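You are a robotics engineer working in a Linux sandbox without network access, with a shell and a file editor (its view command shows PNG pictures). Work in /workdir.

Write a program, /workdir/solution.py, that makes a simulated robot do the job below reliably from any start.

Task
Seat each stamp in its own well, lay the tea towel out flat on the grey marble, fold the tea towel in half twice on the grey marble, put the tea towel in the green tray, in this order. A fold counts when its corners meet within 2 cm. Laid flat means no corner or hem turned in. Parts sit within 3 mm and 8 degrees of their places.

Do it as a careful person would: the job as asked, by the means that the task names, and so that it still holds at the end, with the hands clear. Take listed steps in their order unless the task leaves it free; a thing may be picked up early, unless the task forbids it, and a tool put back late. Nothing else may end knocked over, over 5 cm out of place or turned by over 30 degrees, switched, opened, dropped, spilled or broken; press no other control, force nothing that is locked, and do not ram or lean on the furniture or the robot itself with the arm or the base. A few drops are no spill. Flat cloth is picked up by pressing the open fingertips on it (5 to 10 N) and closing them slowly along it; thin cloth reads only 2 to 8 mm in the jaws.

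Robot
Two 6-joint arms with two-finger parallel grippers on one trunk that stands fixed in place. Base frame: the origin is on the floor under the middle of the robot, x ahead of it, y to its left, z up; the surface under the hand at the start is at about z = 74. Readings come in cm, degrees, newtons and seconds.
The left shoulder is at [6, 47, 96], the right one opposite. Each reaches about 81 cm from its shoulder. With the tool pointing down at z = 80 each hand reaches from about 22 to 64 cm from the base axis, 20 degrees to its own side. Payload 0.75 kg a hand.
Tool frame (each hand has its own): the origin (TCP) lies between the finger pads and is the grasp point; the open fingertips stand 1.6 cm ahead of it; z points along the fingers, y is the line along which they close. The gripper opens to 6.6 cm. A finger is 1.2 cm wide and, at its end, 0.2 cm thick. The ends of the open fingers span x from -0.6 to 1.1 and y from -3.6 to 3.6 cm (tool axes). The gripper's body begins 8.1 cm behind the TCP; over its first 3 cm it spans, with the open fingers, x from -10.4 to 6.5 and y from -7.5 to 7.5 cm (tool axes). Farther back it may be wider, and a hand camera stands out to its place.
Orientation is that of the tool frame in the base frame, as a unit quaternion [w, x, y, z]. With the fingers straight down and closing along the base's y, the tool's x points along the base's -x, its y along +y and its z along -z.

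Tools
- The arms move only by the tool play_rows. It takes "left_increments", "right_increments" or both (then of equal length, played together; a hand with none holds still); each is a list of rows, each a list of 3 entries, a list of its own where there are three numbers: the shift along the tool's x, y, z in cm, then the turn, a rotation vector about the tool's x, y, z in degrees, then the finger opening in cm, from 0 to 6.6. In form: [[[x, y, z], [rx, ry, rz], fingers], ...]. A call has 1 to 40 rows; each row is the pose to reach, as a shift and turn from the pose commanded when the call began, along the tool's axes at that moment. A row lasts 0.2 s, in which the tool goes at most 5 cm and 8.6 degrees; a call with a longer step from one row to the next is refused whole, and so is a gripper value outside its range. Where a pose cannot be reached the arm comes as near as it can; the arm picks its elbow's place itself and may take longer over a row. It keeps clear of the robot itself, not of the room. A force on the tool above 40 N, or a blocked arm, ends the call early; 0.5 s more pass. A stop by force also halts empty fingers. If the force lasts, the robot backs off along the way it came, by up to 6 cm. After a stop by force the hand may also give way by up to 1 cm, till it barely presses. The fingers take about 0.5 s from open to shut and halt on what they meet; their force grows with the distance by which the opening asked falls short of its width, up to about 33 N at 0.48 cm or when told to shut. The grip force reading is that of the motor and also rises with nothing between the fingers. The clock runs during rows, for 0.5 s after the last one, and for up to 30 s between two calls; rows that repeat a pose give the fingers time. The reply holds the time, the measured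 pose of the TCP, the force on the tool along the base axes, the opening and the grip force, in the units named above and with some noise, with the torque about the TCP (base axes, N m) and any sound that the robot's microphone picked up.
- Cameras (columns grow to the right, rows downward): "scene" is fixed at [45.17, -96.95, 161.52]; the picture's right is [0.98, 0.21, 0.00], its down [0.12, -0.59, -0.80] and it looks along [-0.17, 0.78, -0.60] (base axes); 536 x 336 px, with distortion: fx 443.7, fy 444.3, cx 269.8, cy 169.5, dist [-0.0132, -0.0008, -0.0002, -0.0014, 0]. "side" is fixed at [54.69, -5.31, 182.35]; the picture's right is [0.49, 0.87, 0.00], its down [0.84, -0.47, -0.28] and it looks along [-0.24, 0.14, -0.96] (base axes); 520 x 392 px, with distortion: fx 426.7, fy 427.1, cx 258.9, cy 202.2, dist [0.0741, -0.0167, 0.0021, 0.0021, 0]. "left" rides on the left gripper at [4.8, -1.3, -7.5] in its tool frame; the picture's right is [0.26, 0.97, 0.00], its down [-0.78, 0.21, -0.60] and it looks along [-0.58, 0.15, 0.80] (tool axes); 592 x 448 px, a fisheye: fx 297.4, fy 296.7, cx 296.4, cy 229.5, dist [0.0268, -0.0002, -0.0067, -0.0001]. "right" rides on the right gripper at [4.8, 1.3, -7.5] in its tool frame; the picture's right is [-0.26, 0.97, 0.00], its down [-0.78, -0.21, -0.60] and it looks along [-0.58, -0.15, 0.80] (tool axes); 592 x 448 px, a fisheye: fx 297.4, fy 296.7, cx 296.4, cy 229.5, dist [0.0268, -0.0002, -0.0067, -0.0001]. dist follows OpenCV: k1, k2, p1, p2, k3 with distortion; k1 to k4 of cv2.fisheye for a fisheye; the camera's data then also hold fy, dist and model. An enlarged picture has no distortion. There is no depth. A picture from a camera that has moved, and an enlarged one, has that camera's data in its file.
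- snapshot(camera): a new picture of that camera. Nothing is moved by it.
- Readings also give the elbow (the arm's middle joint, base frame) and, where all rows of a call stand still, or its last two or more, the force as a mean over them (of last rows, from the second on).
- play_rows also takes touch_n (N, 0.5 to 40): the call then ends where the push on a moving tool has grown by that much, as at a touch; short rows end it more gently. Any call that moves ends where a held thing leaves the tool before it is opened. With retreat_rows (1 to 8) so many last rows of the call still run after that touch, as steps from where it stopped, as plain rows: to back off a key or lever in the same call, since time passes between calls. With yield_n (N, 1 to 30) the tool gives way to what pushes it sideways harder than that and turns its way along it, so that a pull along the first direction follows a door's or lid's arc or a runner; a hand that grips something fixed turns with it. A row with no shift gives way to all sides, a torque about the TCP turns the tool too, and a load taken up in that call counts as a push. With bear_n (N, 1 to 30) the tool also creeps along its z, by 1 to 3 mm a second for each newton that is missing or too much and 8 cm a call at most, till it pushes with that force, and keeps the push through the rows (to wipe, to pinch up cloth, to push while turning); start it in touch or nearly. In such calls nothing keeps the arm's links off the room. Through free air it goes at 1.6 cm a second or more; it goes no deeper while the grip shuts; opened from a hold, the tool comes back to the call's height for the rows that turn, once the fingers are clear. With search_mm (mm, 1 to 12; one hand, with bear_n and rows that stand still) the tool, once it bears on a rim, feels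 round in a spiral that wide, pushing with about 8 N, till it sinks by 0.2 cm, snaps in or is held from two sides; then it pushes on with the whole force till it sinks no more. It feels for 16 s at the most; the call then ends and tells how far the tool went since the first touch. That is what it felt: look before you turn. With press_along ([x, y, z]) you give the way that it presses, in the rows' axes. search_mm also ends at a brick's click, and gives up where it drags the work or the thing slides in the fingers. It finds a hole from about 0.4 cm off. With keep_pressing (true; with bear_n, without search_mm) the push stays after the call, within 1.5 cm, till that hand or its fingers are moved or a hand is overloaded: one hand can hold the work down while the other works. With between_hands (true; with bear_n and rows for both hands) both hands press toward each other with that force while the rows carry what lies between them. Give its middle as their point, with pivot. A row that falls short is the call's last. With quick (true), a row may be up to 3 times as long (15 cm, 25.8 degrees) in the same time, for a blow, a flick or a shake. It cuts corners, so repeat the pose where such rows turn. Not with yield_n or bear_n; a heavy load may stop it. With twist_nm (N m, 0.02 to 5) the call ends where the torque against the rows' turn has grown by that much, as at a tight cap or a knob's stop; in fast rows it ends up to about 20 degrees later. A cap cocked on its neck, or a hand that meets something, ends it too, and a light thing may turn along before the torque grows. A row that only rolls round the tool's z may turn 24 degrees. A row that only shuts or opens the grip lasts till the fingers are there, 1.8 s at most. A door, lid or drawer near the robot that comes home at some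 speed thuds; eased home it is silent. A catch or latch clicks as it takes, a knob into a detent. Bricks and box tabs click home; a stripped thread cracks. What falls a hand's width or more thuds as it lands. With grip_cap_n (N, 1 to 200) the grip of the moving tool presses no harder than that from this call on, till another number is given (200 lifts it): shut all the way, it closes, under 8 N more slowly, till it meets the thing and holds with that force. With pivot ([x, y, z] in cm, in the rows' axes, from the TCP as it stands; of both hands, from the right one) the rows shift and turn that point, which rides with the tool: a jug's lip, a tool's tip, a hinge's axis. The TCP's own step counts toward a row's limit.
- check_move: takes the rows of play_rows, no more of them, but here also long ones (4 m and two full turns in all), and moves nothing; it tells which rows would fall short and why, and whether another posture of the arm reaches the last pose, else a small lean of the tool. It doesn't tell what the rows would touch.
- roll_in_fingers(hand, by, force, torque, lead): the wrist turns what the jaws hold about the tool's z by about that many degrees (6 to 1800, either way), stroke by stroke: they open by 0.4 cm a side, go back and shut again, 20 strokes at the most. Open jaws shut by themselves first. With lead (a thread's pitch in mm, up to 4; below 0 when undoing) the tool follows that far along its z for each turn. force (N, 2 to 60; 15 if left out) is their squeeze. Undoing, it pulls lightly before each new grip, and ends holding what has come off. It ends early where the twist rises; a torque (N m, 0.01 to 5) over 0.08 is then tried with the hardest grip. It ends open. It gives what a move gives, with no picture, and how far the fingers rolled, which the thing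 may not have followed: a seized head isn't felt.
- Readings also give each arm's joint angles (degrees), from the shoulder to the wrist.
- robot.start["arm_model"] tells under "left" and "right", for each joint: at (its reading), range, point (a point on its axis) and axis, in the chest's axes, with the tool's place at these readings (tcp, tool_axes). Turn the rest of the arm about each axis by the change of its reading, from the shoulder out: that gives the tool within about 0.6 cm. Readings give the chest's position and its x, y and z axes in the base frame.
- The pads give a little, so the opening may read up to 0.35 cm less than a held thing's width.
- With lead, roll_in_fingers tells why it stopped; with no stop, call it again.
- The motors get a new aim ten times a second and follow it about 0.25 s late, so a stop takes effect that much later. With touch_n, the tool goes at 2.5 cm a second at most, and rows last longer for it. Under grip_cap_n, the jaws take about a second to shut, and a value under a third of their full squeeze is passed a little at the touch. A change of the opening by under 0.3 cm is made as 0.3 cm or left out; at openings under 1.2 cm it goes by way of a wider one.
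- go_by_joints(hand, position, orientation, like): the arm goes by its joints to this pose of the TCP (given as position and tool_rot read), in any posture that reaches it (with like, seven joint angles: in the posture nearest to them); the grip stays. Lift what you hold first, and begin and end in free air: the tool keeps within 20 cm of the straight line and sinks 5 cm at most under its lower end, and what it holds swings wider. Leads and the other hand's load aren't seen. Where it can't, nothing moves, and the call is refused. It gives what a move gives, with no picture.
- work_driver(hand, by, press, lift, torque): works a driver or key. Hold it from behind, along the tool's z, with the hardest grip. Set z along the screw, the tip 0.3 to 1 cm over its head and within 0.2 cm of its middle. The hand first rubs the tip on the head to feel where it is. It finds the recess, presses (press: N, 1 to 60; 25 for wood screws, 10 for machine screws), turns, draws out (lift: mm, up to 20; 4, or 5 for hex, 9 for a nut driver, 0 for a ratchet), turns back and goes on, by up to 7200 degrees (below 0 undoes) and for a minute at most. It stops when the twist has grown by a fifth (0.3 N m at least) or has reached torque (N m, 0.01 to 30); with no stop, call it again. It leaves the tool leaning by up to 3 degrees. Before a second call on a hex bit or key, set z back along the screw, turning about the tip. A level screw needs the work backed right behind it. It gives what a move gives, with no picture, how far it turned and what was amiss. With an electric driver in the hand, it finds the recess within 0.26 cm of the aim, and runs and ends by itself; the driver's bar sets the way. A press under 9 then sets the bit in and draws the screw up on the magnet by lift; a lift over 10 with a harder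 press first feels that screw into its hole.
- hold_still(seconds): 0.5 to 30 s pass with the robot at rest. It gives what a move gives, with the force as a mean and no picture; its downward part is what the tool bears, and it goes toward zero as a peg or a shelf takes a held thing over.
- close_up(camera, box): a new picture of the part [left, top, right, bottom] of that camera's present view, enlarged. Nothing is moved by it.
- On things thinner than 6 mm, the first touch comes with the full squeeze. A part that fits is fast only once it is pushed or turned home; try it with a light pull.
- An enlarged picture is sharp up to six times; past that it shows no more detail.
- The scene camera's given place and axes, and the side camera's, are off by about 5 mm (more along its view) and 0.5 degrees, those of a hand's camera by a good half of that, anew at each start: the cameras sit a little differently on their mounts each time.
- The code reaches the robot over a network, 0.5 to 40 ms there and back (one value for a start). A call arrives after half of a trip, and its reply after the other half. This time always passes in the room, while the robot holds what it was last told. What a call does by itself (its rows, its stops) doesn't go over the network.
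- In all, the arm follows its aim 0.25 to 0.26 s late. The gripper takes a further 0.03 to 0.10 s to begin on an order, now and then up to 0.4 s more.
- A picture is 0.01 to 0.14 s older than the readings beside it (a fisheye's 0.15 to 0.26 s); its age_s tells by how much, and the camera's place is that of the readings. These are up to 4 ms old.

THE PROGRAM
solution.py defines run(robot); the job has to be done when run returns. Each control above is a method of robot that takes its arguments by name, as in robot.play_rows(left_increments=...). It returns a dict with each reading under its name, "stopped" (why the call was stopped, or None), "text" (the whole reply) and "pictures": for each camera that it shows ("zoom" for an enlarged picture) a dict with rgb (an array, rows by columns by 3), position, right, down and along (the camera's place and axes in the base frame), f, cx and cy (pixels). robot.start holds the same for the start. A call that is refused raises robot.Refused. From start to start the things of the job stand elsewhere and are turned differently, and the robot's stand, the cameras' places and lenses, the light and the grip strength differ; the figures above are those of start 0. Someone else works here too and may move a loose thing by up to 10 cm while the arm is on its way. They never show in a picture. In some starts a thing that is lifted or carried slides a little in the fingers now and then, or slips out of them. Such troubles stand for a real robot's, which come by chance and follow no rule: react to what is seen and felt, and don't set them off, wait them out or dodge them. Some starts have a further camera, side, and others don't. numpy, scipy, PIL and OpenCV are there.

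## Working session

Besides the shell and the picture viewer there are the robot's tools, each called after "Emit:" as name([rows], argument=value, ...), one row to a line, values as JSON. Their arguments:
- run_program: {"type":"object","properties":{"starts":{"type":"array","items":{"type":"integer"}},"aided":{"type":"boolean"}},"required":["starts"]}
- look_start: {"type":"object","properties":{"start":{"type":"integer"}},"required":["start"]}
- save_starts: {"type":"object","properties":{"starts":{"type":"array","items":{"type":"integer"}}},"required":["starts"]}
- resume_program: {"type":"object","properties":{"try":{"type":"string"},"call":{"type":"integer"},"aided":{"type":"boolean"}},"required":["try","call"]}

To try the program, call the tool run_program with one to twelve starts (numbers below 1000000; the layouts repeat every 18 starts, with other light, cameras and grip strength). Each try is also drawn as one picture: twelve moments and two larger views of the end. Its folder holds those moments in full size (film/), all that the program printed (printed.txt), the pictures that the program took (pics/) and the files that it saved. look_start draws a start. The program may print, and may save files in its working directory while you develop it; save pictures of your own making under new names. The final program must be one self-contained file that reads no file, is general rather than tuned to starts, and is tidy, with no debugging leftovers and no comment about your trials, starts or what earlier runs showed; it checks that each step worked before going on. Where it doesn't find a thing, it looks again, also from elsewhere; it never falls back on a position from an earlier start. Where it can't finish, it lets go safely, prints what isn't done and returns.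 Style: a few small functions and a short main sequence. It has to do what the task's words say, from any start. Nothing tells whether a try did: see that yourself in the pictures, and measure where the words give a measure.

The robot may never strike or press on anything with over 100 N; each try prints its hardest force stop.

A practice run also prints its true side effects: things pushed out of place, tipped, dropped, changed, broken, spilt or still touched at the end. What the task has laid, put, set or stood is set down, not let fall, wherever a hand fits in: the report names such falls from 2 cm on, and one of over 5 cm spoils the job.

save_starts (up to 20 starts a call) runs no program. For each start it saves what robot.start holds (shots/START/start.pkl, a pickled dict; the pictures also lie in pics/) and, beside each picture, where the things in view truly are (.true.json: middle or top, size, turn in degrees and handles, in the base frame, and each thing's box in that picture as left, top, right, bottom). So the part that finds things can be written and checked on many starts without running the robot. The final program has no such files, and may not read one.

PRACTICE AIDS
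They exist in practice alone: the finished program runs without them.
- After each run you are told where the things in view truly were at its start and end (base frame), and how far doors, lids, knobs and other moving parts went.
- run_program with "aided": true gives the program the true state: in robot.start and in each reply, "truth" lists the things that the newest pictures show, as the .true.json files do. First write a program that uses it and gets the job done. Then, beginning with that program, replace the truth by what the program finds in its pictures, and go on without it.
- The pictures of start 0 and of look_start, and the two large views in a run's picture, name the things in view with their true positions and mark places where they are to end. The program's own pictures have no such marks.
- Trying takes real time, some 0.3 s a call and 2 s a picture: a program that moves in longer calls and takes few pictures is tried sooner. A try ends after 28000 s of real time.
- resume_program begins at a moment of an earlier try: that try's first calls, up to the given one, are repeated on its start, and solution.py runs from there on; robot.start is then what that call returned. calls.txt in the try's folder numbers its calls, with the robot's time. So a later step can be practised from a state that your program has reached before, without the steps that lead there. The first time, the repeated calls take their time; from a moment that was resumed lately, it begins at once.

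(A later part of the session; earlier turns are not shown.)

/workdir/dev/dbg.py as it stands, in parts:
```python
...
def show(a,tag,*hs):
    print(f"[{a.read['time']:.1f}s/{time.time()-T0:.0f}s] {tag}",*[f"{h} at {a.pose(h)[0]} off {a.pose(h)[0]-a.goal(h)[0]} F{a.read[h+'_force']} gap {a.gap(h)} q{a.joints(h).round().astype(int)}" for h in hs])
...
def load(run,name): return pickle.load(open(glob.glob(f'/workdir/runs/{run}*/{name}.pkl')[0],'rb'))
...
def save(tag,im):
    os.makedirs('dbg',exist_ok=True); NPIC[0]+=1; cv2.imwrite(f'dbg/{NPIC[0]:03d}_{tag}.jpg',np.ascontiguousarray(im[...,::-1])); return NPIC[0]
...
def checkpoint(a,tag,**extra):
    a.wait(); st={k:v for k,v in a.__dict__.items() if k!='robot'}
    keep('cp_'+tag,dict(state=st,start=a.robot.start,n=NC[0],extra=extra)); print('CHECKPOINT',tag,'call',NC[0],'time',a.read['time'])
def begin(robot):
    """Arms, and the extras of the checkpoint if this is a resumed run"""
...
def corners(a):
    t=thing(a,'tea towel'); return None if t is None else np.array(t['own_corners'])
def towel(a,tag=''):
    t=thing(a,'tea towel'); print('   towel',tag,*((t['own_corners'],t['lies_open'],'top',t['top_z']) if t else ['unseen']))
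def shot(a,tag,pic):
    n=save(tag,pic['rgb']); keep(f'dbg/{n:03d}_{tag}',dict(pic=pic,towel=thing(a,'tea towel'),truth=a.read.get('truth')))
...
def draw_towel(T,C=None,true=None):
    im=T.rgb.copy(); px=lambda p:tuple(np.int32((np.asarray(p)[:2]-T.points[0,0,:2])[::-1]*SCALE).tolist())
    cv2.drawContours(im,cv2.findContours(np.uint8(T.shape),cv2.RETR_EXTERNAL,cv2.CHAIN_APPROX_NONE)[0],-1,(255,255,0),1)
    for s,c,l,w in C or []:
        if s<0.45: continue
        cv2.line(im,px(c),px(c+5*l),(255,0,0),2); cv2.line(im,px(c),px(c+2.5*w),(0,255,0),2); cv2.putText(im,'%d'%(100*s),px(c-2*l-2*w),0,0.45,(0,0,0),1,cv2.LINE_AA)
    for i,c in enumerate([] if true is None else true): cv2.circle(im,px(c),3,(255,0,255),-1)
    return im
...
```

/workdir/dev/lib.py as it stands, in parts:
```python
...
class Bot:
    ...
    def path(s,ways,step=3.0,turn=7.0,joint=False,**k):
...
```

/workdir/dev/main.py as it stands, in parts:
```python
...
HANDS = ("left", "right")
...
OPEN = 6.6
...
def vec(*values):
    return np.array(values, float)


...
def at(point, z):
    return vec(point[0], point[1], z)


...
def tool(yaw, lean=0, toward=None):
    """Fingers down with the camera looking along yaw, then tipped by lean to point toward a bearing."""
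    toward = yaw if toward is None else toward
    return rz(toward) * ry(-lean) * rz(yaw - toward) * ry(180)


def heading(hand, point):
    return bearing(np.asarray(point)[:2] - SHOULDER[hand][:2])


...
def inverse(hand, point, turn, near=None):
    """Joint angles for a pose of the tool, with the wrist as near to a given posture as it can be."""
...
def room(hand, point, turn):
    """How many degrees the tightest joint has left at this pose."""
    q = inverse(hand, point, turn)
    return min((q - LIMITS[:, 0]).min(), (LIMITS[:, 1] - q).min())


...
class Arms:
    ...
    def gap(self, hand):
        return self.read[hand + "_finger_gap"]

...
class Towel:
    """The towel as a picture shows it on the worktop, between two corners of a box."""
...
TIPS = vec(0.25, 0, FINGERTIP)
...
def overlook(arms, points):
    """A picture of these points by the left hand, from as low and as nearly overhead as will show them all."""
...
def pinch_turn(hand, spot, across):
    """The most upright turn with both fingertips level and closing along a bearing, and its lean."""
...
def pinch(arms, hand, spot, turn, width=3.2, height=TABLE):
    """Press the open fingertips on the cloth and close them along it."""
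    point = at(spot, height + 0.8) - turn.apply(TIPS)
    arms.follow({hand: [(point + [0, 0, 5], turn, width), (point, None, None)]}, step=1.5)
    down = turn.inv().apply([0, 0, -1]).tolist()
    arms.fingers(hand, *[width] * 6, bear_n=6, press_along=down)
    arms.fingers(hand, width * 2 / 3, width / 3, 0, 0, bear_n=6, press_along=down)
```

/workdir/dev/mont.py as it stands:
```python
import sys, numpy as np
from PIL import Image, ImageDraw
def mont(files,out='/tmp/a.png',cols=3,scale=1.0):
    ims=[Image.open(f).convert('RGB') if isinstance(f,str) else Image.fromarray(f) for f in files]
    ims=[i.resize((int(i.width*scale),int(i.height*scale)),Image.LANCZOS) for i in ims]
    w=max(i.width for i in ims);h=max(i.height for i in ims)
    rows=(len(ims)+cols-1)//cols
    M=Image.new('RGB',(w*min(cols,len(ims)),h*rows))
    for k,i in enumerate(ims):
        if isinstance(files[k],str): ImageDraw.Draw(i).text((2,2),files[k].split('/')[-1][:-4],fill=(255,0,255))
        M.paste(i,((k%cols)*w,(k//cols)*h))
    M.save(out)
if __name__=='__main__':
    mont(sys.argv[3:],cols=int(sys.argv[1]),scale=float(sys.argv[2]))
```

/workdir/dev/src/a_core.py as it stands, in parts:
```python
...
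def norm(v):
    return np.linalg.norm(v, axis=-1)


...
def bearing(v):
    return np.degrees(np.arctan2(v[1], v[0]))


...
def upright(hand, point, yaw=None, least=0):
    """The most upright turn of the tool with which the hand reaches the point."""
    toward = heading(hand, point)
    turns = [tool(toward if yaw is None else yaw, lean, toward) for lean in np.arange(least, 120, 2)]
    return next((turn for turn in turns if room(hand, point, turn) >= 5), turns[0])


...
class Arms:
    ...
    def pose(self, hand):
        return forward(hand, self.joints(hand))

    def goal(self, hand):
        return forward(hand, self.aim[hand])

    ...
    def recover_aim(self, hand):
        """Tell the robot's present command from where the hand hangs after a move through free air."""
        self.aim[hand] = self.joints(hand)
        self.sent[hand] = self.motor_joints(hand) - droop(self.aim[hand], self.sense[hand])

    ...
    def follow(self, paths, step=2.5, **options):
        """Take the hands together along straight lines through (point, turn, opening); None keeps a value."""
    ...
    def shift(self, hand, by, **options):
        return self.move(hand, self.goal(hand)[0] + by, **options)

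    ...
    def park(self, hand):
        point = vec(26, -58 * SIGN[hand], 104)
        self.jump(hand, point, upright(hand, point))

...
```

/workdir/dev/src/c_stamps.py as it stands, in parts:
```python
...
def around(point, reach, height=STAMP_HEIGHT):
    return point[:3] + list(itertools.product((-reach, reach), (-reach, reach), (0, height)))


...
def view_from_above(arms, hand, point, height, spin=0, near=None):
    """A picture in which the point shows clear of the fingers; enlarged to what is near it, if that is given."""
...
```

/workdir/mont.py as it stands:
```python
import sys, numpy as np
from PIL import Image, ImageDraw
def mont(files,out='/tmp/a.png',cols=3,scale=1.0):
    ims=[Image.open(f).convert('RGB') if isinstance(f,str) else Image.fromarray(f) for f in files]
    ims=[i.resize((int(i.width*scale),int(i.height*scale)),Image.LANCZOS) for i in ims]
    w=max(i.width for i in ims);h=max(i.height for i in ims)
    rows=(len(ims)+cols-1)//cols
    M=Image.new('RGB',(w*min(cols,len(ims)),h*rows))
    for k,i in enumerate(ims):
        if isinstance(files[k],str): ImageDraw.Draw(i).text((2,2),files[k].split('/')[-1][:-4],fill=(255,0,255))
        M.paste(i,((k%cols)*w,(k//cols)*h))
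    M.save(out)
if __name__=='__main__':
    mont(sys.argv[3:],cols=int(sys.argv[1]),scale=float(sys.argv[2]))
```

View /tmp/b.png

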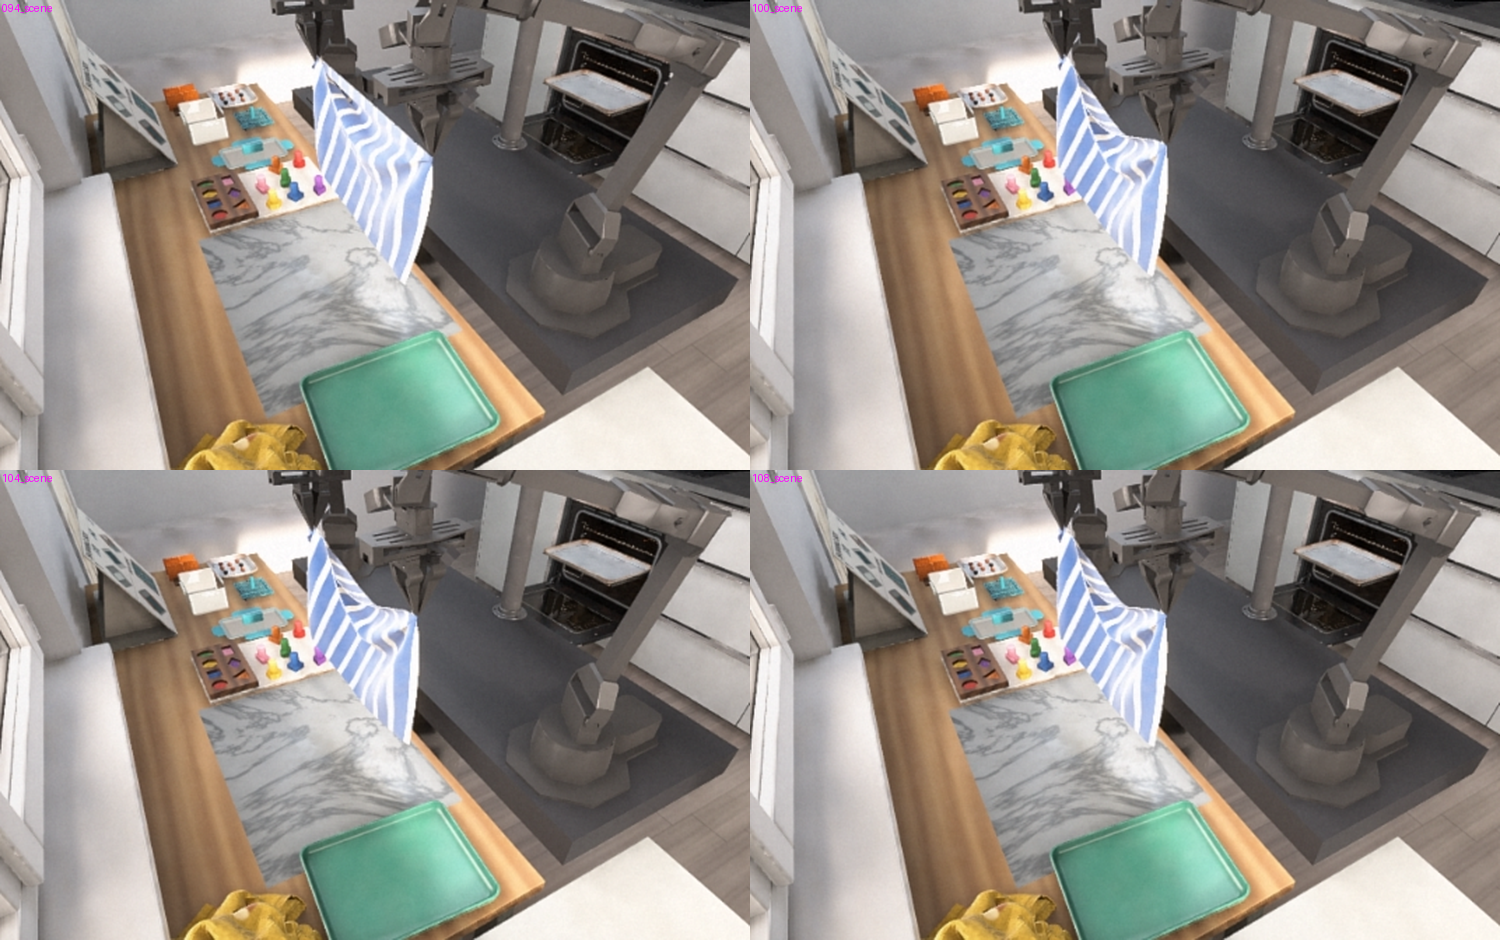

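View /tmp/a.png

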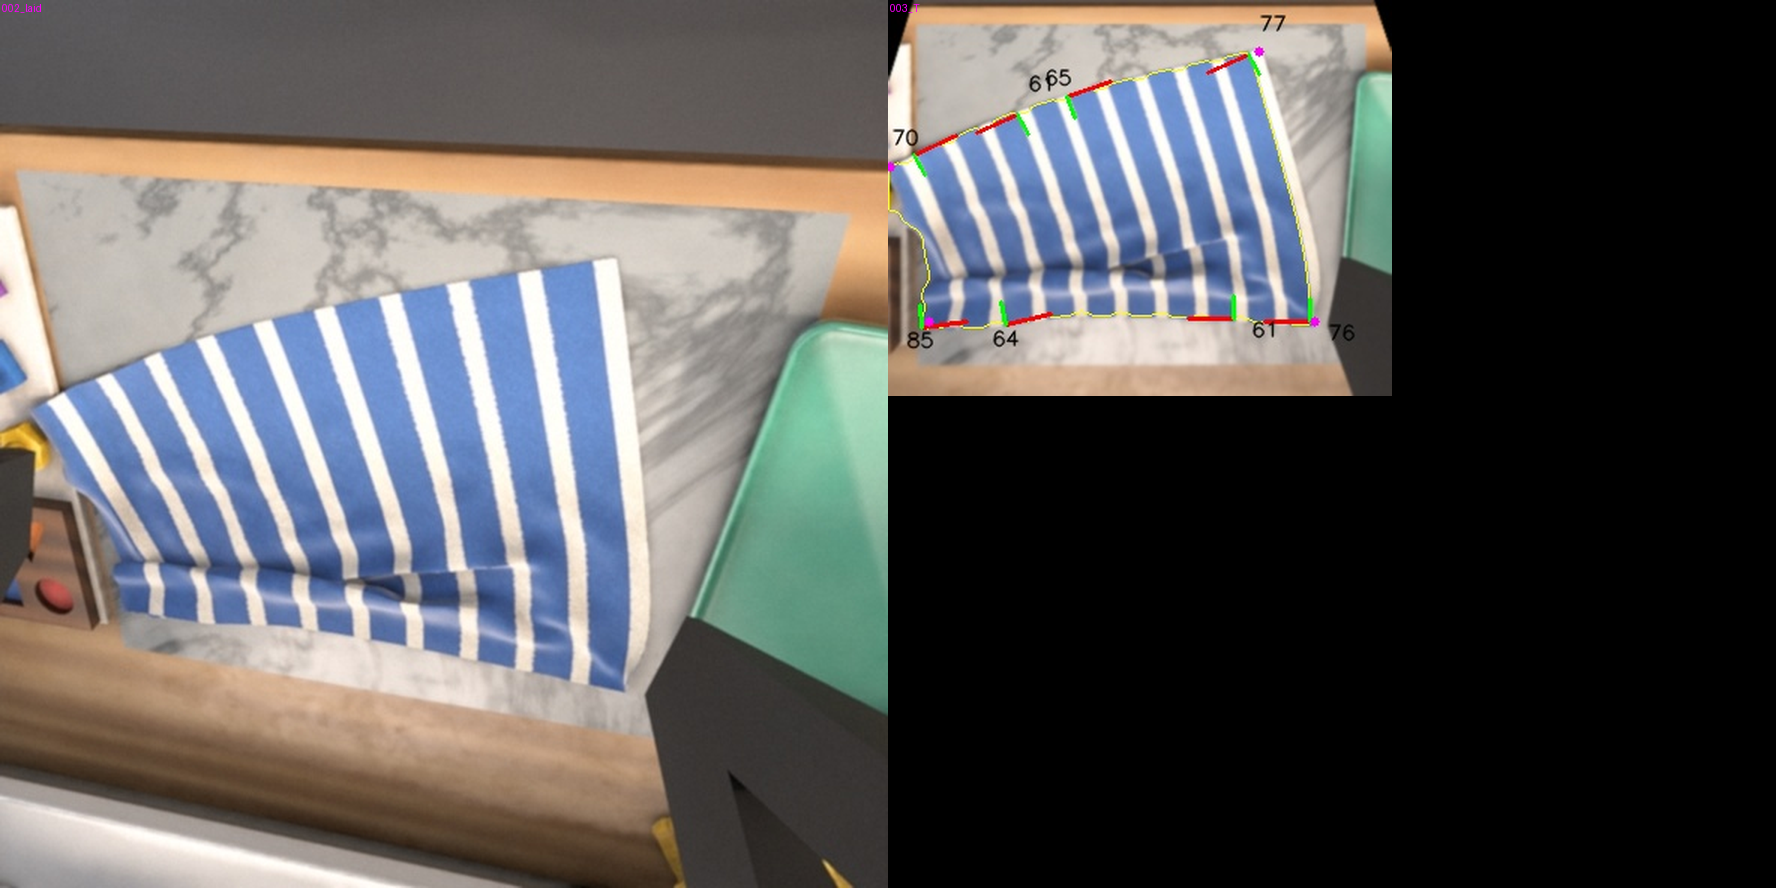

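```bash
cd /workdir
python3 - <<'E'
import json,glob
for s in range(18):
    T={}
    for f in glob.glob(f'shots/{s}/pics/*.true.json'):
        d=json.load(open(f)); d=d if isinstance(d,list) else d.get('things',d)
        for t in d: T[t['name']]=t
    if s==0:
        for k in T:
            if 'stamp' not in k: print(k,{a:b for a,b in T[k].items() if a!='box'})
    tr=T['green tray']; print(s,{k:v for k,v in tr.items() if k in('middle','top','turn','size','turn_deg')}, T['tea towel']['own_corners'])
E
```

```text
tea towel {'name': 'tea towel', 'centre': [40.2, 24.0, 75.6], 'corners': [[30.2, 30.5, 74.2], [40.7, 9.8, 74.1], [46.6, 13.8, 74.1], [43.4, 34.8, 75.3]], 'top_z': 79.0, 'own_corners': [[40.7, 9.8, 74.1], [46.1, 22.7, 74.1], [33.3, 34.6, 74.1], [37.0, 27.4, 76.8]], 'lies_open': 0.24}
grey marble {'name': 'grey marble', 'top': [41.0, 15.0, 74.0], 'size': [50.0, 38.0], 'yaw': -90.0}
towel tray {'name': 'towel tray', 'top': [39.8, 46.5, 74.4], 'size': [19.1, 25.6], 'yaw': -97.0}
drying board {'name': 'drying board', 'centre': [40.5, -21.5, 74.5], 'size': [22.0, 33.0, 1.0], 'yaw': -90.0, 'tilt': 0, 'foot_top_z': [74.0, 75.0]}
skinning box front clip {'name': 'skinning box front clip', 'centre': [37.0, -35.1, 74.6], 'handles': [[37.0, -34.1, 74.6]], 'moves': 'turns', 'axis': [-1.0, 0.0, 0.0], 'pivot': [37.0, -36.2, 74.6], 'now': 0.0, 'shut_open': [0.0, 90.0]}
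green tray {'name': 'green tray', 'centre': [39.8, 46.5, 75.1], 'size': [20.5, 27.0, 2.2], 'yaw': -97.0, 'tilt': 0, 'foot_top_z': [74.0, 76.2]}
0 {'size': [20.5, 27.0, 2.2]} [[40.7, 9.8, 74.1], [46.1, 22.7, 74.1], [33.3, 34.6, 74.1], [37.0, 27.4, 76.8]]Traceback (most recent call last):
  File "<stdin>", line 10, in <module>
KeyError: 'green tray'
```

```bash
cd /workdir; cat > dev/layouts.py <<'E'
import json,glob,numpy as np
def things(s):
    T={}
    for f in glob.glob(f'/workdir/shots/{s}/pics/*.true.json'):
        d=json.load(open(f)); d=d if isinstance(d,list) else d.get('things',d)
        for t in d: T[t['name']]=t
    return T
if __name__=='__main__':
  for L in range(18):
    T={}
    for s in [L]+[s for s in range(100,160) if s%18==L]:
        for k,v in things(s).items(): T.setdefault(k,v)
    tr=T.get('green tray'); m=T['grey marble']['top']; 
    c=np.array(tr['centre'][:2]); a=np.radians(tr['yaw']+90); u=np.array([np.cos(a),np.sin(a)]); v=np.array([-u[1],u[0]])
    e=[c-10.25*v+k*13.5*u for k in(-1,1)]
    print(L,'yc',m[1],'tray',(c-[0,m[1]]).round(1),round(tr['yaw']+90),'edge',(e[0]-[0,m[1]]).round(1),(e[1]-[0,m[1]]).round(1),'board',T['drying board']['centre'][1]-m[1]+11, 'towel',(np.array(T['tea towel']['own_corners'])[:,:2]-[0,m[1]]).round().astype(int).tolist())
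E
python3 dev/layouts.py
```

```text
0 yc 15.0 tray [39.8 31.5] -7 edge [25.2 23. ] [52.  19.7] board -25.5 towel [[41, -5], [46, 8], [33, 20], [37, 12]]
1 yc 25.0 tray [39.2 31.6] 7 edge [27.  19.8] [53.8 23.1] board -25.5 towel [[41, -9], [46, 5], [33, 17], [35, 7]]
2 yc 25.0 tray [39.6 31.6] 12 edge [28.5 18.8] [54.9 24.4] board -25.5 towel [[39, -10], [44, 4], [32, 15], [33, 6]]
3 yc 15.0 tray [39.  34.5] 0 edge [25.5 24.2] [52.5 24.2] board -25.5 towel [[42, -14], [45, 0], [32, 11], [31, 1]]
4 yc 15.0 tray [39.6 34.3] 0 edge [26.1 24. ] [53.1 24. ] board -25.5 towel [[41, -14], [44, -2], [33, 11], [36, 2]]
5 yc 15.0 tray [40.1 32.7] 7 edge [27.9 20.9] [54.7 24.2] board -25.5 towel [[43, -15], [46, 0], [33, 11], [31, -3]]
6 yc 15.0 tray [39.9 33.6] -2 edge [26.1 23.8] [53.  22.9] board -25.5 towel [[41, -9], [48, 3], [37, 17], [39, 8]]
7 yc 15.0 tray [40.4 32.6] 1 edge [27.1 22.1] [54.1 22.6] board -25.5 towel [[42, -13], [48, 0], [36, 11], [39, 1]]
8 yc 5.0 tray [40.8 31.4] 2 edge [27.7 20.7] [54.6 21.6] board -25.5 towel [[38, -13], [42, 0], [28, 11], [33, 4]]
9 yc 15.0 tray [39.4 33.3] 6 edge [27.  21.7] [53.9 24.5] board -25.5 towel [[39, -7], [43, 8], [30, 17], [36, 8]]
10 yc 15.0 tray [41.4 34.3] -1 edge [27.7 24.3] [54.7 23.8] board -25.5 towel [[38, -10], [42, 2], [29, 13], [33, 4]]
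11 yc 15.0 tray [40.5 34. ] 2 edge [27.4 23.3] [54.3 24.2] board -25.5 towel [[38, -11], [42, 3], [29, 11], [32, 1]]
12 yc 15.0 tray [40.1 32.8] -3 edge [26.1 23.3] [53.  21.9] board -25.5 towel [[41, -7], [47, 6], [36, 18], [34, 9]]
13 yc 15.0 tray [40.9 33. ] -5 edge [26.6 24. ] [53.5 21.6] board -25.5 towel [[41, -12], [47, 1], [36, 14], [45, 6]]
14 yc 15.0 tray [41.1 33.9] 3 edge [28.2 23. ] [55.1 24.4] board -25.5 towel [[42, -6], [49, 8], [37, 19], [35, 12]]
15 yc 15.0 tray [40.6 33.8] -3 edge [26.6 24.3] [53.5 22.9] board -25.5 towel [[40, -13], [44, -2], [32, 12], [35, 3]]
16 yc 15.0 tray [41.1 31.8] -3 edge [27.1 22.3] [54.  20.9] board -25.5 towel [[43, -8], [48, 4], [37, 18], [36, 6]]
17 yc 15.0 tray [39.2 33.5] -4 edge [25.  24.2] [52.  22.3] board -25.5 towel [[37, -6], [41, 9], [28, 19], [30, 11]]
```

```bash
cd /workdir; cat dev/src/c_stamps.py; cat > solution.py <<'E'
import sys; sys.path.insert(0,'/workdir/dev')
from dbg import *
def P(h,p,yaw=None,g=None): return (p,upright(h,p,yaw),g)
def grab(a,h,i,inset=2.0):
    c=corners(a)[i]
    T=Towel(view_from_above(a,h,c,92,0,around(c,12,1)),c-12,c+12); F=T.corners(); save('T',draw_towel(T,F,corners(a)))
    s,p,l,w=min(F,key=lambda f:norm(f[1]-c[:2])); print(s,p,l,w,c)
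    spot=c[:2]+inset*l+0.8*w; turn,lean=pinch_turn(h,spot,bearing(w)); print(lean)
    pinch(a,h,spot,turn); show(a,'pinched',h)
    a.shift(h,vec(0,0,3)); show(a,'up',h); towel(a); a.recover_aim(h)
    print('   corner in tool',a.pose(h)[1].inv().apply(corners(a)[i]-a.pose(h)[0]))
def run(robot):
    a,cp=begin(robot); yc=cp['yc']
    grab(a,'left',3)
    a.shift('left',vec(0,8,0),step=1.5); a.shift('left',vec(3,-3,0),step=1.5); towel(a)
    grab(a,'right',2)
    checkpoint(a,'two',yc=yc)
    if min(a.gap(h) for h in HANDS)<0.05: return
    y=yc-1.5; span=39.5
    def both(x,z,s=span): return {'left':P('left',vec(x,y+s/2,z),0),'right':P('right',vec(x,y-s/2,z),0)}
    def go(*S,**k): return a.follow({h:[s[h] for s in S] for h in HANDS},**k)
    go(both(36,95,38),both(32,110),step=2); show(a,'both','left','right'); towel(a); a.robot.snapshot(camera='scene')
    checkpoint(a,'hung',yc=yc)
    go(both(20,110),both(19,106),both(49,78.5),both(53,77.2),step=2)
    show(a,'laid','left','right'); towel(a)
    checkpoint(a,'down',yc=yc)
    a.follow({h:[(None,None,2.5),(None,None,2.5),(a.goal(h)[0]+[2,0,1],None,None),(a.goal(h)[0]+[2,0,8],None,None),(None,None,OPEN)] for h in HANDS},step=1)
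    towel(a)
    a.park('right')
    area=np.array([[x,yc+y,74] for x in (21,61) for y in (-26,0,26)],float)
    pic=overlook(a,area); shot(a,'laid',pic); towel(a)
    T=Towel(pic,area[0]-2,area[-1]+2); F=T.corners(); save('T',draw_towel(T,F,corners(a)))
    checkpoint(a,'flat',yc=yc)
E
```

```text
def colour_spots(picture):
    """Name and place of each patch that has a stamp's colour and about its size."""
    eye = picture["position"]
    points = grid(eye - 35, eye + 35, RIM, 5)
    label = tints(redraw(picture, points))
    spots = []
    for index, name in enumerate(STAMPS):
        parts, count = ndimage.label(ndimage.binary_opening(label == index, np.ones((3, 3))))
        for part in range(1, count + 1):
            patch = points[parts == part]
            if 2.5 < len(patch) / 25 < 30 and np.ptp(patch, axis=0).max() < 9 and norm(patch.mean(0) - eye) < 1.7 * (eye[2] - RIM):
                spots.append((name, patch.mean(0)))
    return spots


def holder_among(spots):
    """The pose of the holder that puts most wells at spots of their colours; None unless five are."""
    best, most = None, 4.0
    for (one, here), (two, there) in itertools.combinations(spots, 2):
        if one != two:
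            turn = bearing(there - here) - bearing(np.subtract(STAMPS[two][2], STAMPS[one][2]))
            holder = np.r_[here - rz(turn).apply(at(STAMPS[one][2], 0)), wrap(turn), 0, 0]
            score = sum(max(0, 1 - (norm(place - well_place(holder, name)) / 2) ** 2) for name, place in spots)
            if score > most:
                best, most = holder, score
    return best


def around(point, reach, height=STAMP_HEIGHT):
    return point[:3] + list(itertools.product((-reach, reach), (-reach, reach), (0, height)))


# ---------------------------------------------------------------- seating the stamps

STAMP_HAND = "right"
GRASP_HEIGHT = 3.3
CARRY_HEIGHT = WELL_FLOOR + STAMP_HEIGHT + 0.9


def view_from_above(arms, hand, point, height, spin=0, near=None):
    """A picture in which the point shows clear of the fingers; enlarged to what is near it, if that is given."""
    yaw = heading(hand, point) + spin
    place = at(point[:2] + 1.5 * way(yaw), height)
    turn = upright(hand, place, yaw)
    if norm(arms.goal(hand)[0] - place) > 25:
        arms.jump(hand, place, turn)
    else:
        arms.follow({hand: [(at(arms.goal(hand)[0], max(arms.goal(hand)[0][2], 84)), None, None), (place, turn, None)]})
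    return arms.look(hand, near)


def measure_holder(arms, holder, empty):
    """Pose of the holder from a close look at its empty wells; None if it is not about there."""
    picture = view_from_above(arms, STAMP_HAND, holder, 93, 0, around(holder, 10, 0))
    for _ in range(3):
        holder, fit = see_wells(picture, holder, empty, (2, 2, 0.02, 10, 0.01, 0.01))
    return holder if fit > 0.5 else None


def find_holder(arms, empty, last=None):
    """Pose of the holder: where it last was, or else sought along the worktop."""
    holder = None if last is None else measure_holder(arms, last, empty)
    for y in (-22, -8, -36, 6):
        if holder is None:
            rough = holder_among(colour_spots(view_from_above(arms, STAMP_HAND, vec(43, y), 99, 60)))
            holder = None if rough is None else measure_holder(arms, rough, empty)
    if holder is None:
        raise Trouble("the stamp holder was not found")
    return holder


def loose_stamps(arms, holder, wanted):
    """Rough places of the stamps on and about the board, from as many views as it takes to see the wanted one."""
    board, places = holder[:3] - [13, 0, 0], {}
    for offset, spin in (((0, 0), 0), ((0, -7), 60), ((4, 10), -30), ((12, 0), 0), ((0, -14), 0), ((-3, 16), 0)):
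        spots = colour_spots(view_from_above(arms, STAMP_HAND, board[:2] + offset, 99, spin))
        for name, place in sorted(spots, key=lambda spot: norm(spot[1] - board)):
            if norm(place - well_place(holder, name)) > 2.5 and np.abs(place - board).max() < 21:
                places.setdefault(name, place)
        if wanted in places:
            break
    return places


def measure_stamp(arms, name, place):
    """Pose of a standing stamp from a close look."""
    for _ in range(2):
        guess = vec(*place[:2], BOARD, 0, 0, 0)
        picture = view_from_above(arms, STAMP_HAND, place, 85.5, 0, around(guess, 4))
        place, fit = see_stamp(picture, name, guess, (3, 3, 1, 30, 1, 1), any_turn=True)
        if fit > 0.5 and norm((place - guess)[:2]) < 1.5:
            if abs(place[2] - BOARD) < 0.45 and norm(place[4:]) < 4:
                place = see_stamp(picture, name, vec(*place[:2], BOARD, place[3], 0, 0), (1, 1, 0.01, 10, 0.01, 0.01))[0]
            return place
        if fit < 0.3:
            break
    raise Trouble(f"the {name} stamp was not seen standing where it was expected")


def grasp_turn(name, stamp, holder):
    """How to take the stamp so that the hand also reaches the well with the stamp lined up."""
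    well, period = well_place(holder, name), STAMPS[name][1]
    twist = wrap(holder[3] - stamp[3], period)
    twists = (0, 30, -30) if period == 1 else (twist, twist - np.sign(twist) * period)
    for lean, spin, twist in itertools.product((0, 10, 20, 30), (0, 25, -25, 50, -50), twists):
        placing = tool(heading(STAMP_HAND, well) + spin, lean)
        taking = rz(-twist) * placing
        poses = [(at(place, z), turn) for place, turn in ((stamp, taking), (well, placing)) for z in (78, 85)]
        if all(room(STAMP_HAND, *pose) > 6 and inverse(STAMP_HAND, *pose)[4] > 15 for pose in poses):
            return taking, twist
    raise Trouble(f"the {name} stamp is out of reach")


def take_stamp(arms, name, stamp, turn):
    """Grip the knob and lift the stamp clear of the others; gives the tool's pose at the grip."""
    hand, knob = STAMP_HAND, stamp[:3] + [0, 0, GRASP_HEIGHT]
    arms.follow({hand: [(knob + [0, 0, 5], turn, 3.8), (knob + [0, 0, 3.2], None, None)]})
    if not arms.sink(hand, knob):
        raise Trouble(f"the fingers met something over the {name} stamp")
    arms.fingers(hand, 3.0, 2.4, 0, 0)
    grasp = arms.pose(hand)
    if abs(arms.gap(hand) - 2 * KNOB) > 0.5 or not arms.move(hand, at(knob, CARRY_HEIGHT + GRASP_HEIGHT), step=1.5):
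        raise Trouble(f"the {name} stamp did not stay in the fingers")
    return grasp


def ridden(pose, old, new):
    """Pose of a thing after the tool that holds it has gone from one pose to another."""
    turn = new[1] * old[1].inv()
    whole = turn * Rot.from_rotvec(np.radians([pose[4], pose[5], 0])) * rz(pose[3])
    up = whole.apply([0, 0, 1])
    tilt = np.arccos(np.clip(up[2], -1, 1)) * unit([-up[1], up[0], 0])
    spin = bearing((Rot.from_rotvec(-tilt) * whole).apply([1, 0, 0]))
    return np.r_[new[0] + turn.apply(pose[:3] - old[0]), spin, np.degrees(tilt[:2])]


def tool_for(pose, held, point, spin):
    """Pose of the tool that stands a thing, seen at a pose with the tool at held, upright at a point."""
    turn = rz(spin) * Rot.from_rotvec(-np.radians([pose[4], pose[5], 0]))
    return point + turn.apply(held[0] - pose[:3]), turn * held[1]


def inspect_held(arms, name, stamp, held, twist, well):
    """Carry the stamp to where it hides its well from the camera, and see how it sits in the fingers."""
    hand = STAMP_HAND
    point, turn = tool_for(stamp, held, at(well, CARRY_HEIGHT), twist)
    sight = carried(arms.camera(hand), arms.pose(hand), (point, turn))["position"] - at(well, CARRY_HEIGHT)
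    point = point + at(sight, 0) * (CARRY_HEIGHT - WELL_FLOOR) / sight[2]
    arms.follow({hand: [(at(arms.goal(hand)[0], point[2]), None, None), (point, turn, None)]}, step=2)
    arms.wait()
    guess, held = ridden(stamp, held, arms.pose(hand)), arms.pose(hand)
    if arms.gap(hand) < KNOB:
        raise Trouble(f"the {name} stamp slipped out of the fingers")
    return (*see_stamp(arms.look(hand, around(guess, 3.2)), name, guess, (1, 1, 0.2, 10, 0.5, 0.5), fingers=held), held)


def press_home(arms, seat, turn):
    """Lower the held stamp until the tool is at seat. False if it meets something above that."""
    hand, hover = STAMP_HAND, seat + [0, 0, RIM - WELL_FLOOR + 0.35]
    arms.move(hand, seat + [0, 0, 4.5], turn)
    if arms.sink(hand, hover) and arms.lower_onto(hand, hover, turn):
        arms.shift(hand, seat - hover - [0, 0, 0.25], step=0.3)
    return arms.pose(hand)[0][2] < seat[2] + 0.45 and arms.gap(hand) > KNOB


def let_go_stamp(arms):
    arms.fingers(STAMP_HAND, 2.4, 3.2, 3.2)
    arms.shift(STAMP_HAND, vec(0, 0, 5), step=1.5)
    arms.fingers(STAMP_HAND, OPEN)


def seat_stamp(arms, name, stamp, holder, spare):
    """Put a stamp into its well; if it will not go in, stand it at the spare place."""
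    hand, well = STAMP_HAND, well_place(holder, name)
    turn, twist = grasp_turn(name, stamp, holder)
    taken = held = take_stamp(arms, name, stamp, turn)
    for _ in range(2):
        stamp, fit, held = inspect_held(arms, name, stamp, held, twist, well)
        twist = wrap(holder[3] - stamp[3], STAMPS[name][1])
        if fit > 0.5 and press_home(arms, *tool_for(stamp, held, at(well, WELL_FLOOR), twist)):
            return let_go_stamp(arms)
    point = at(spare, BOARD + GRASP_HEIGHT)
    arms.follow({hand: [(at(arms.goal(hand)[0], held[0][2]), None, None), (at(point, held[0][2]), taken[1], None),
                        (point + [0, 0, 3], None, None)]})
    arms.sink(hand, point - [0, 0, 0.3])
    raise Trouble(f"the {name} stamp did not go into its well")


def is_seated(arms, name, holder):
    guess = np.r_[at(well_place(holder, name), WELL_FLOOR), holder[3:]]
    picture = view_from_above(arms, STAMP_HAND, guess, 86, 0, around(guess, 3.5))
    stamp, fit = see_stamp(picture, name, guess, (1, 1, 1, 10, 1, 1), sunk=True)
    return fit > 0.5 and norm((stamp - guess)[:2]) < 0.45 and stamp[2] < WELL_FLOOR + 0.5 and norm(stamp[4:]) < 6


def seat_stamps(arms):
    """Seat every stamp; gives the names of those that are not."""
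    todo, places, first, holder = list(STAMPS), {}, {}, None
    for name in list(STAMPS) * 4:
        if name not in todo:
            continue
        holder = find_holder(arms, todo, holder)
        try:
            if name not in places:
                places = {**places, **loose_stamps(arms, holder, name)}
            stamp = measure_stamp(arms, name, places.pop(name, well_place(holder, name)))
            seat_stamp(arms, name, stamp, holder, first.setdefault(name, stamp))
            if is_seated(arms, name, holder):
                todo.remove(name)
        except Trouble as trouble:
            print(f"{trouble}; looking again")
            let_go_stamp(arms)
            holder = None
    return todo
```

Emit:
resume_program(try="030_start13", call=94, aided=true)

```text
start 13: the program ran to its end; ended at 200 s after 28 calls; force stops 1, the hardest at 40 N; side effects: none; picture: runs/031_start13/film.png
truly, at the start (base frame, cm): round biscuit stamp middle [28.0, -28.7, 77.2], turned -90.0 degrees; square biscuit stamp middle [34.5, -14.3, 77.2], turned -65.0 degrees; six-sided biscuit stamp middle [40.4, -13.6, 77.2], turned 109.0 degrees; oval biscuit stamp middle [34.5, -21.5, 77.2], turned -40.0 degrees; three-sided biscuit stamp middle [35.0, -29.1, 77.2], turned -125.0 degrees; diamond biscuit stamp middle [28.0, -14.3, 77.2], turned -120.0 degrees; oblong biscuit stamp middle [40.7, -21.5, 77.2], turned -80.0 degrees; tea towel middle [41.3, 16.9, 75.7], its own corners [[40.6, 2.8, 74.1], [47.1, 16.2, 74.1], [35.8, 28.5, 74.1], [44.8, 20.7, 77.6]], 21% lying open; grey marble top [41.0, 15.0, 74.0], turned -90.0 degrees; towel tray top [40.9, 48.0, 74.4], turned -95.0 degrees; drying board middle [40.5, -21.5, 74.5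], turned -90.0 degrees; green tray middle [40.9, 48.0, 75.1], turned -95.0 degrees; stamp holder middle [50.8, -21.5, 75.8], turned -90.0 degrees; skinning box front clip middle [37.0, -35.1, 74.6], turned to 0.0 degrees (shut 0.0, open 90.0)
truly, at the end (base frame, cm): round biscuit stamp middle [28.0, -28.7, 77.2], turned -90.0 degrees; square biscuit stamp middle [34.5, -14.3, 77.2], turned -65.0 degrees; six-sided biscuit stamp middle [40.4, -13.6, 77.2], turned 109.0 degrees; oval biscuit stamp middle [34.5, -21.5, 77.2], turned -40.0 degrees; three-sided biscuit stamp middle [35.0, -29.1, 77.2], turned -125.0 degrees; diamond biscuit stamp middle [28.0, -14.3, 77.2], turned -120.0 degrees; oblong biscuit stamp middle [40.7, -21.5, 77.2], turned -80.0 degrees; tea towel middle [41.2, 13.6, 74.1], its own corners [[24.5, 34.7, 74.1], [26.7, -9.3, 74.3], [56.8, -7.7, 75.7], [52.1, 32.3, 74.8]], 98% lying open; grey marble top [41.0, 15.0, 74.0], turned -90.0 degrees; towel tray top [40.9, 48.0, 74.4], turned -95.0 degrees; grid middle [30.5, -64.0, 76.4], turned -90.0 degrees; skinning box back clip middle [37.0, -49.9, 74.6], turned to 0.0 degrees (shut 0.0, open 90.0); skinning box right clip middle [26.7, -42.5, 74.6], turned to 0.0 degrees (shut 0.0, open 90.0); skinning box middle [46.0, -64.0, 77.5], turned -90.0 degrees; skinning box lid middle [37.0, -42.5, 75.7], turned -180.0 degrees; skinning box front clip middle [37.0, -35.1, 74.6], turned to 0.0 degrees (shut 0.0, open 90.0)
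truly, parts that move: skinning box front clip turns from 0 (shut) to 90 (open) degrees: 0 at the start, 0 to 0 on the way, 0 at the end; skinning box left clip turns from 0 (shut) to 90 (open) degrees: 0 at the start, 0 to 0 on the way, 0 at the end; skinning box back clip turns from 0 (shut) to 90 (open) degrees: 0 at the start, 0 to 0 on the way, 0 at the end; skinning box right clip turns from 0 (shut) to 90 (open) degrees: 0 at the start, 0 to 0 on the way, 0 at the end
```

```bash
cd /workdir; cat runs/031_start13/log.txt; python3 dev/mont.py 2 1.2 runs/031_start13/dbg/003_laid.jpg runs/031_start13/pics/*scene.png runs/031_start13/dbg/004_T.jpg
```

```text
resumed /workdir/runs/030_start13/cp_laid.pkl
0.8006779485086585 [24.97 26.97] [ 0.41 -0.91] [0.91 0.41] [24.8 28.3 74.1]
0
[159.0s/219s] pinched left at [26.5  26.54 75.79] off [0. 0. 0.] F[0.6, -2.5, 11.8] gap 0.3 q[ 45  19 135   0  26 -22]
[159.9s/223s] up left at [26.63 26.61 78.56] off [ 0.12  0.07 -0.22] F[-1.4, -0.4, -8.6] gap 0.23 q[ 45  13 134   0  32 -21]
   towel  [[52.1, 36.0, 75.5], [54.7, -7.5, 76.1], [36.8, -13.1, 75.1], [25.2, 27.8, 76.5]] 0.77 top 77.7
   corner in tool [ 1.68 -0.82  2.06]
   towel  [[52.7, 36.7, 75.8], [48.9, -4.5, 75.6], [29.3, -6.5, 74.1], [28.2, 32.6, 76.7]] 0.71 top 77.9
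0.8626319073270846 [29.13 -6.33] [-0.1   0.99] [0.99 0.1 ] [29.3 -6.5 74.1]
0
[173.3s/262s] pinched right at [30.04 -4.03 75.74] off [0. 0. 0.] F[0.1, -1.4, 9.9] gap 0.23 q[ 61  43  83   0  53 -35]
[174.2s/265s] up right at [29.79 -3.99 78.36] off [-0.26  0.05 -0.38] F[-0.9, -1.8, -6.3] gap 0.23 q[ 61  40  83   0  56 -36]
   towel  [[52.7, 36.7, 75.9], [47.6, -5.3, 75.7], [30.2, -6.0, 76.7], [28.3, 32.5, 76.7]] 0.71 top 77.9
   corner in tool [ 2.06 -0.18  1.64]
CHECKPOINT two call 111 time 175.2
[180.2s/286s] both left at [ 31.81  32.88 109.99] off [-0.19 -0.37 -0.01] F[2.0, -4.2, -6.1] gap 0.23 q[ 28 -12  95   0  96  28] right at [ 31.71  -5.92 109.86] off [-0.29  0.33 -0.14] F[-11.6, -15.7, -11.1] gap 0.23 q[ 58  31  37   0 112  58]
   towel  [[29.6, 34.9, 80.5], [30.5, -7.7, 79.1], [30.2, -5.5, 108.1], [31.1, 31.4, 107.6]] 0.1 top 109.4
CHECKPOINT hung call 114 time 181.2
[188.4s/314s] laid left at [52.86 32.83 77.45] off [-0.14 -0.42  0.25] F[-12.4, 0.9, 3.1] gap 0.21 q[17 41 84  0 54 16] right at [53.02 -5.67 78.36] off [0.02 0.58 1.16] F[13.9, 13.8, -1.7] gap 0.23 q[41 63 39  0 67 41]
   towel  [[24.4, 34.7, 74.1], [26.7, -9.3, 74.3], [51.7, -5.1, 76.5], [51.8, 32.2, 74.5]] 0.92 top 78.0
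CHECKPOINT down call 116 time 189.4
   note: 192.3 play_rows ['stopped in row 11 (right hand): the force on the tool passed its limit at 40 N (the readings are from after the stop); the commanded pose is now the measured one']
   towel  [[24.5, 34.7, 74.1], [26.7, -9.3, 74.3], [56.8, -7.7, 75.7], [52.1, 32.3, 74.8]] 0.98 top 75.8
   towel  [[24.5, 34.7, 74.1], [26.7, -9.3, 74.3], [56.8, -7.7, 75.7], [52.1, 32.3, 74.8]] 0.98 top 75.8
CHECKPOINT flat call 122 time 199.7
```

View /tmp/a.png

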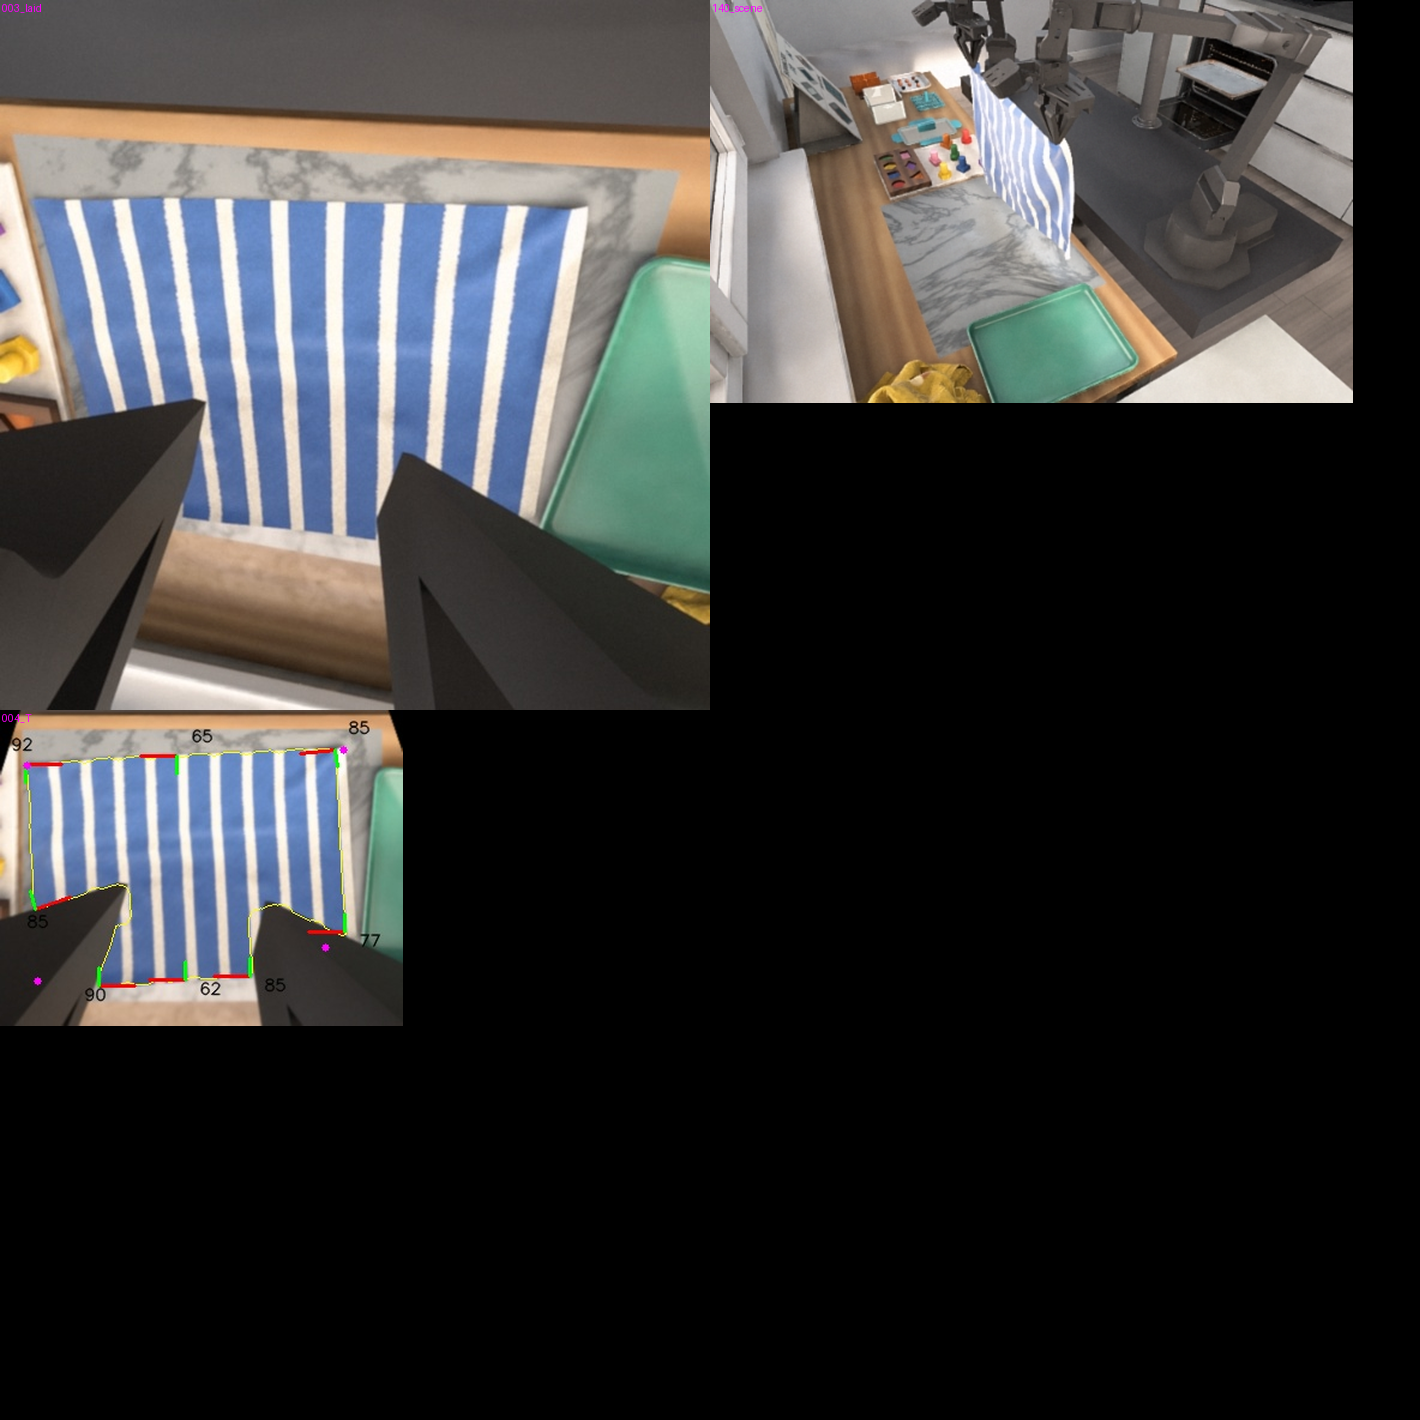

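```bash
cd /workdir
cat > /tmp/t.py <<'E'
import sys; sys.path.insert(0,'/workdir/dev')
from main import *
np.set_printoptions(precision=1,suppress=True,linewidth=200)
def need(p,yaw,toward,q3):
    for lean in range(0,70,2):
        t=tool(yaw,lean,toward); P=at(p,74)-t.apply(TIPS)+[0,0,p[2]-74]
        if room('right',P,t)>=4 and inverse('right',P,t)[2]>=q3: return lean
    return 99
for q3 in (27,42):
  print('q3',q3,'lean toward heading / toward +y / toward +x (right hand, tips on table)')
  for x in (24,30,36,42,48,53):
    print(x,*['%2d/%2d/%2d |'%tuple(need(vec(x,y,74),90,t,q3) for t in (heading('right',(x,y)),90,0)) for y in (-15,-10,-5,0,5,10,15)])
for p in ((53.6,-4),(48,-4),(53.6,-10)):
    print(p,[[inverse('right',at(p,z),tool(heading('right',p),l))[2].round() for l in (0,10,20,30)] for z in (79,85)])
E
python3 /tmp/t.py
```

```text
q3 27 lean toward heading / toward +y / toward +x (right hand, tips on table)
24  0/ 0/ 0 |  0/ 0/ 0 |  0/ 0/ 0 |  0/ 0/ 0 |  0/ 0/ 0 |  4/ 4/12 | 18/18/99 |
30  0/ 0/ 0 |  0/ 0/ 0 |  0/ 0/ 0 |  0/ 0/ 0 |  0/ 0/ 0 | 10/10/99 | 24/26/99 |
36  0/ 0/ 0 |  0/ 0/ 0 |  0/ 0/ 0 |  0/ 0/ 0 |  4/ 4/ 8 | 16/20/99 | 32/38/99 |
42  0/ 0/ 0 |  0/ 0/ 0 |  0/ 0/ 0 |  2/ 2/ 2 | 14/16/30 | 26/34/99 | 44/99/99 |
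48  0/ 0/ 0 |  0/ 0/ 0 |  2/ 4/ 4 | 12/18/20 | 24/36/99 | 40/99/99 | 99/99/99 |
53  0/ 0/ 0 |  4/ 6/ 4 | 12/20/18 | 22/99/99 | 36/99/99 | 99/99/99 | 99/99/99 |
q3 42 lean toward heading / toward +y / toward +x (right hand, tips on table)
24  0/ 0/ 0 |  0/ 0/ 0 |  0/ 0/ 0 |  0/ 0/ 0 |  0/ 0/ 0 |  6/ 6/18 | 18/20/99 |
30  0/ 0/ 0 |  0/ 0/ 0 |  0/ 0/ 0 |  0/ 0/ 0 |  0/ 0/ 0 | 10/12/99 | 24/26/99 |
36  0/ 0/ 0 |  0/ 0/ 0 |  0/ 0/ 0 |  0/ 0/ 0 |  6/ 6/12 | 18/20/99 | 32/38/99 |
42  0/ 0/ 0 |  0/ 0/ 0 |  0/ 0/ 0 |  4/ 4/ 6 | 14/18/30 | 26/34/99 | 44/99/99 |
48  0/ 0/ 0 |  0/ 0/ 0 |  4/ 6/ 6 | 14/18/22 | 24/36/99 | 40/99/99 | 99/99/99 |
53  0/ 0/ 0 |  6/ 8/ 6 | 14/22/20 | 24/99/99 | 36/99/99 | 99/99/99 | 99/99/99 |
(53.6, -4) [[np.float64(11.0), np.float64(11.0), np.float64(49.0), np.float64(64.0)], [np.float64(11.0), np.float64(11.0), np.float64(46.0), np.float64(63.0)]]
(48, -4) [[np.float64(24.0), np.float64(52.0), np.float64(68.0), np.float64(80.0)], [np.float64(11.0), np.float64(49.0), np.float64(66.0), np.float64(78.0)]]
(53.6, -10) [[np.float64(21.0), np.float64(51.0), np.float64(67.0), np.float64(79.0)], [np.float64(11.0), np.float64(48.0), np.float64(65.0), np.float64(78.0)]]
```

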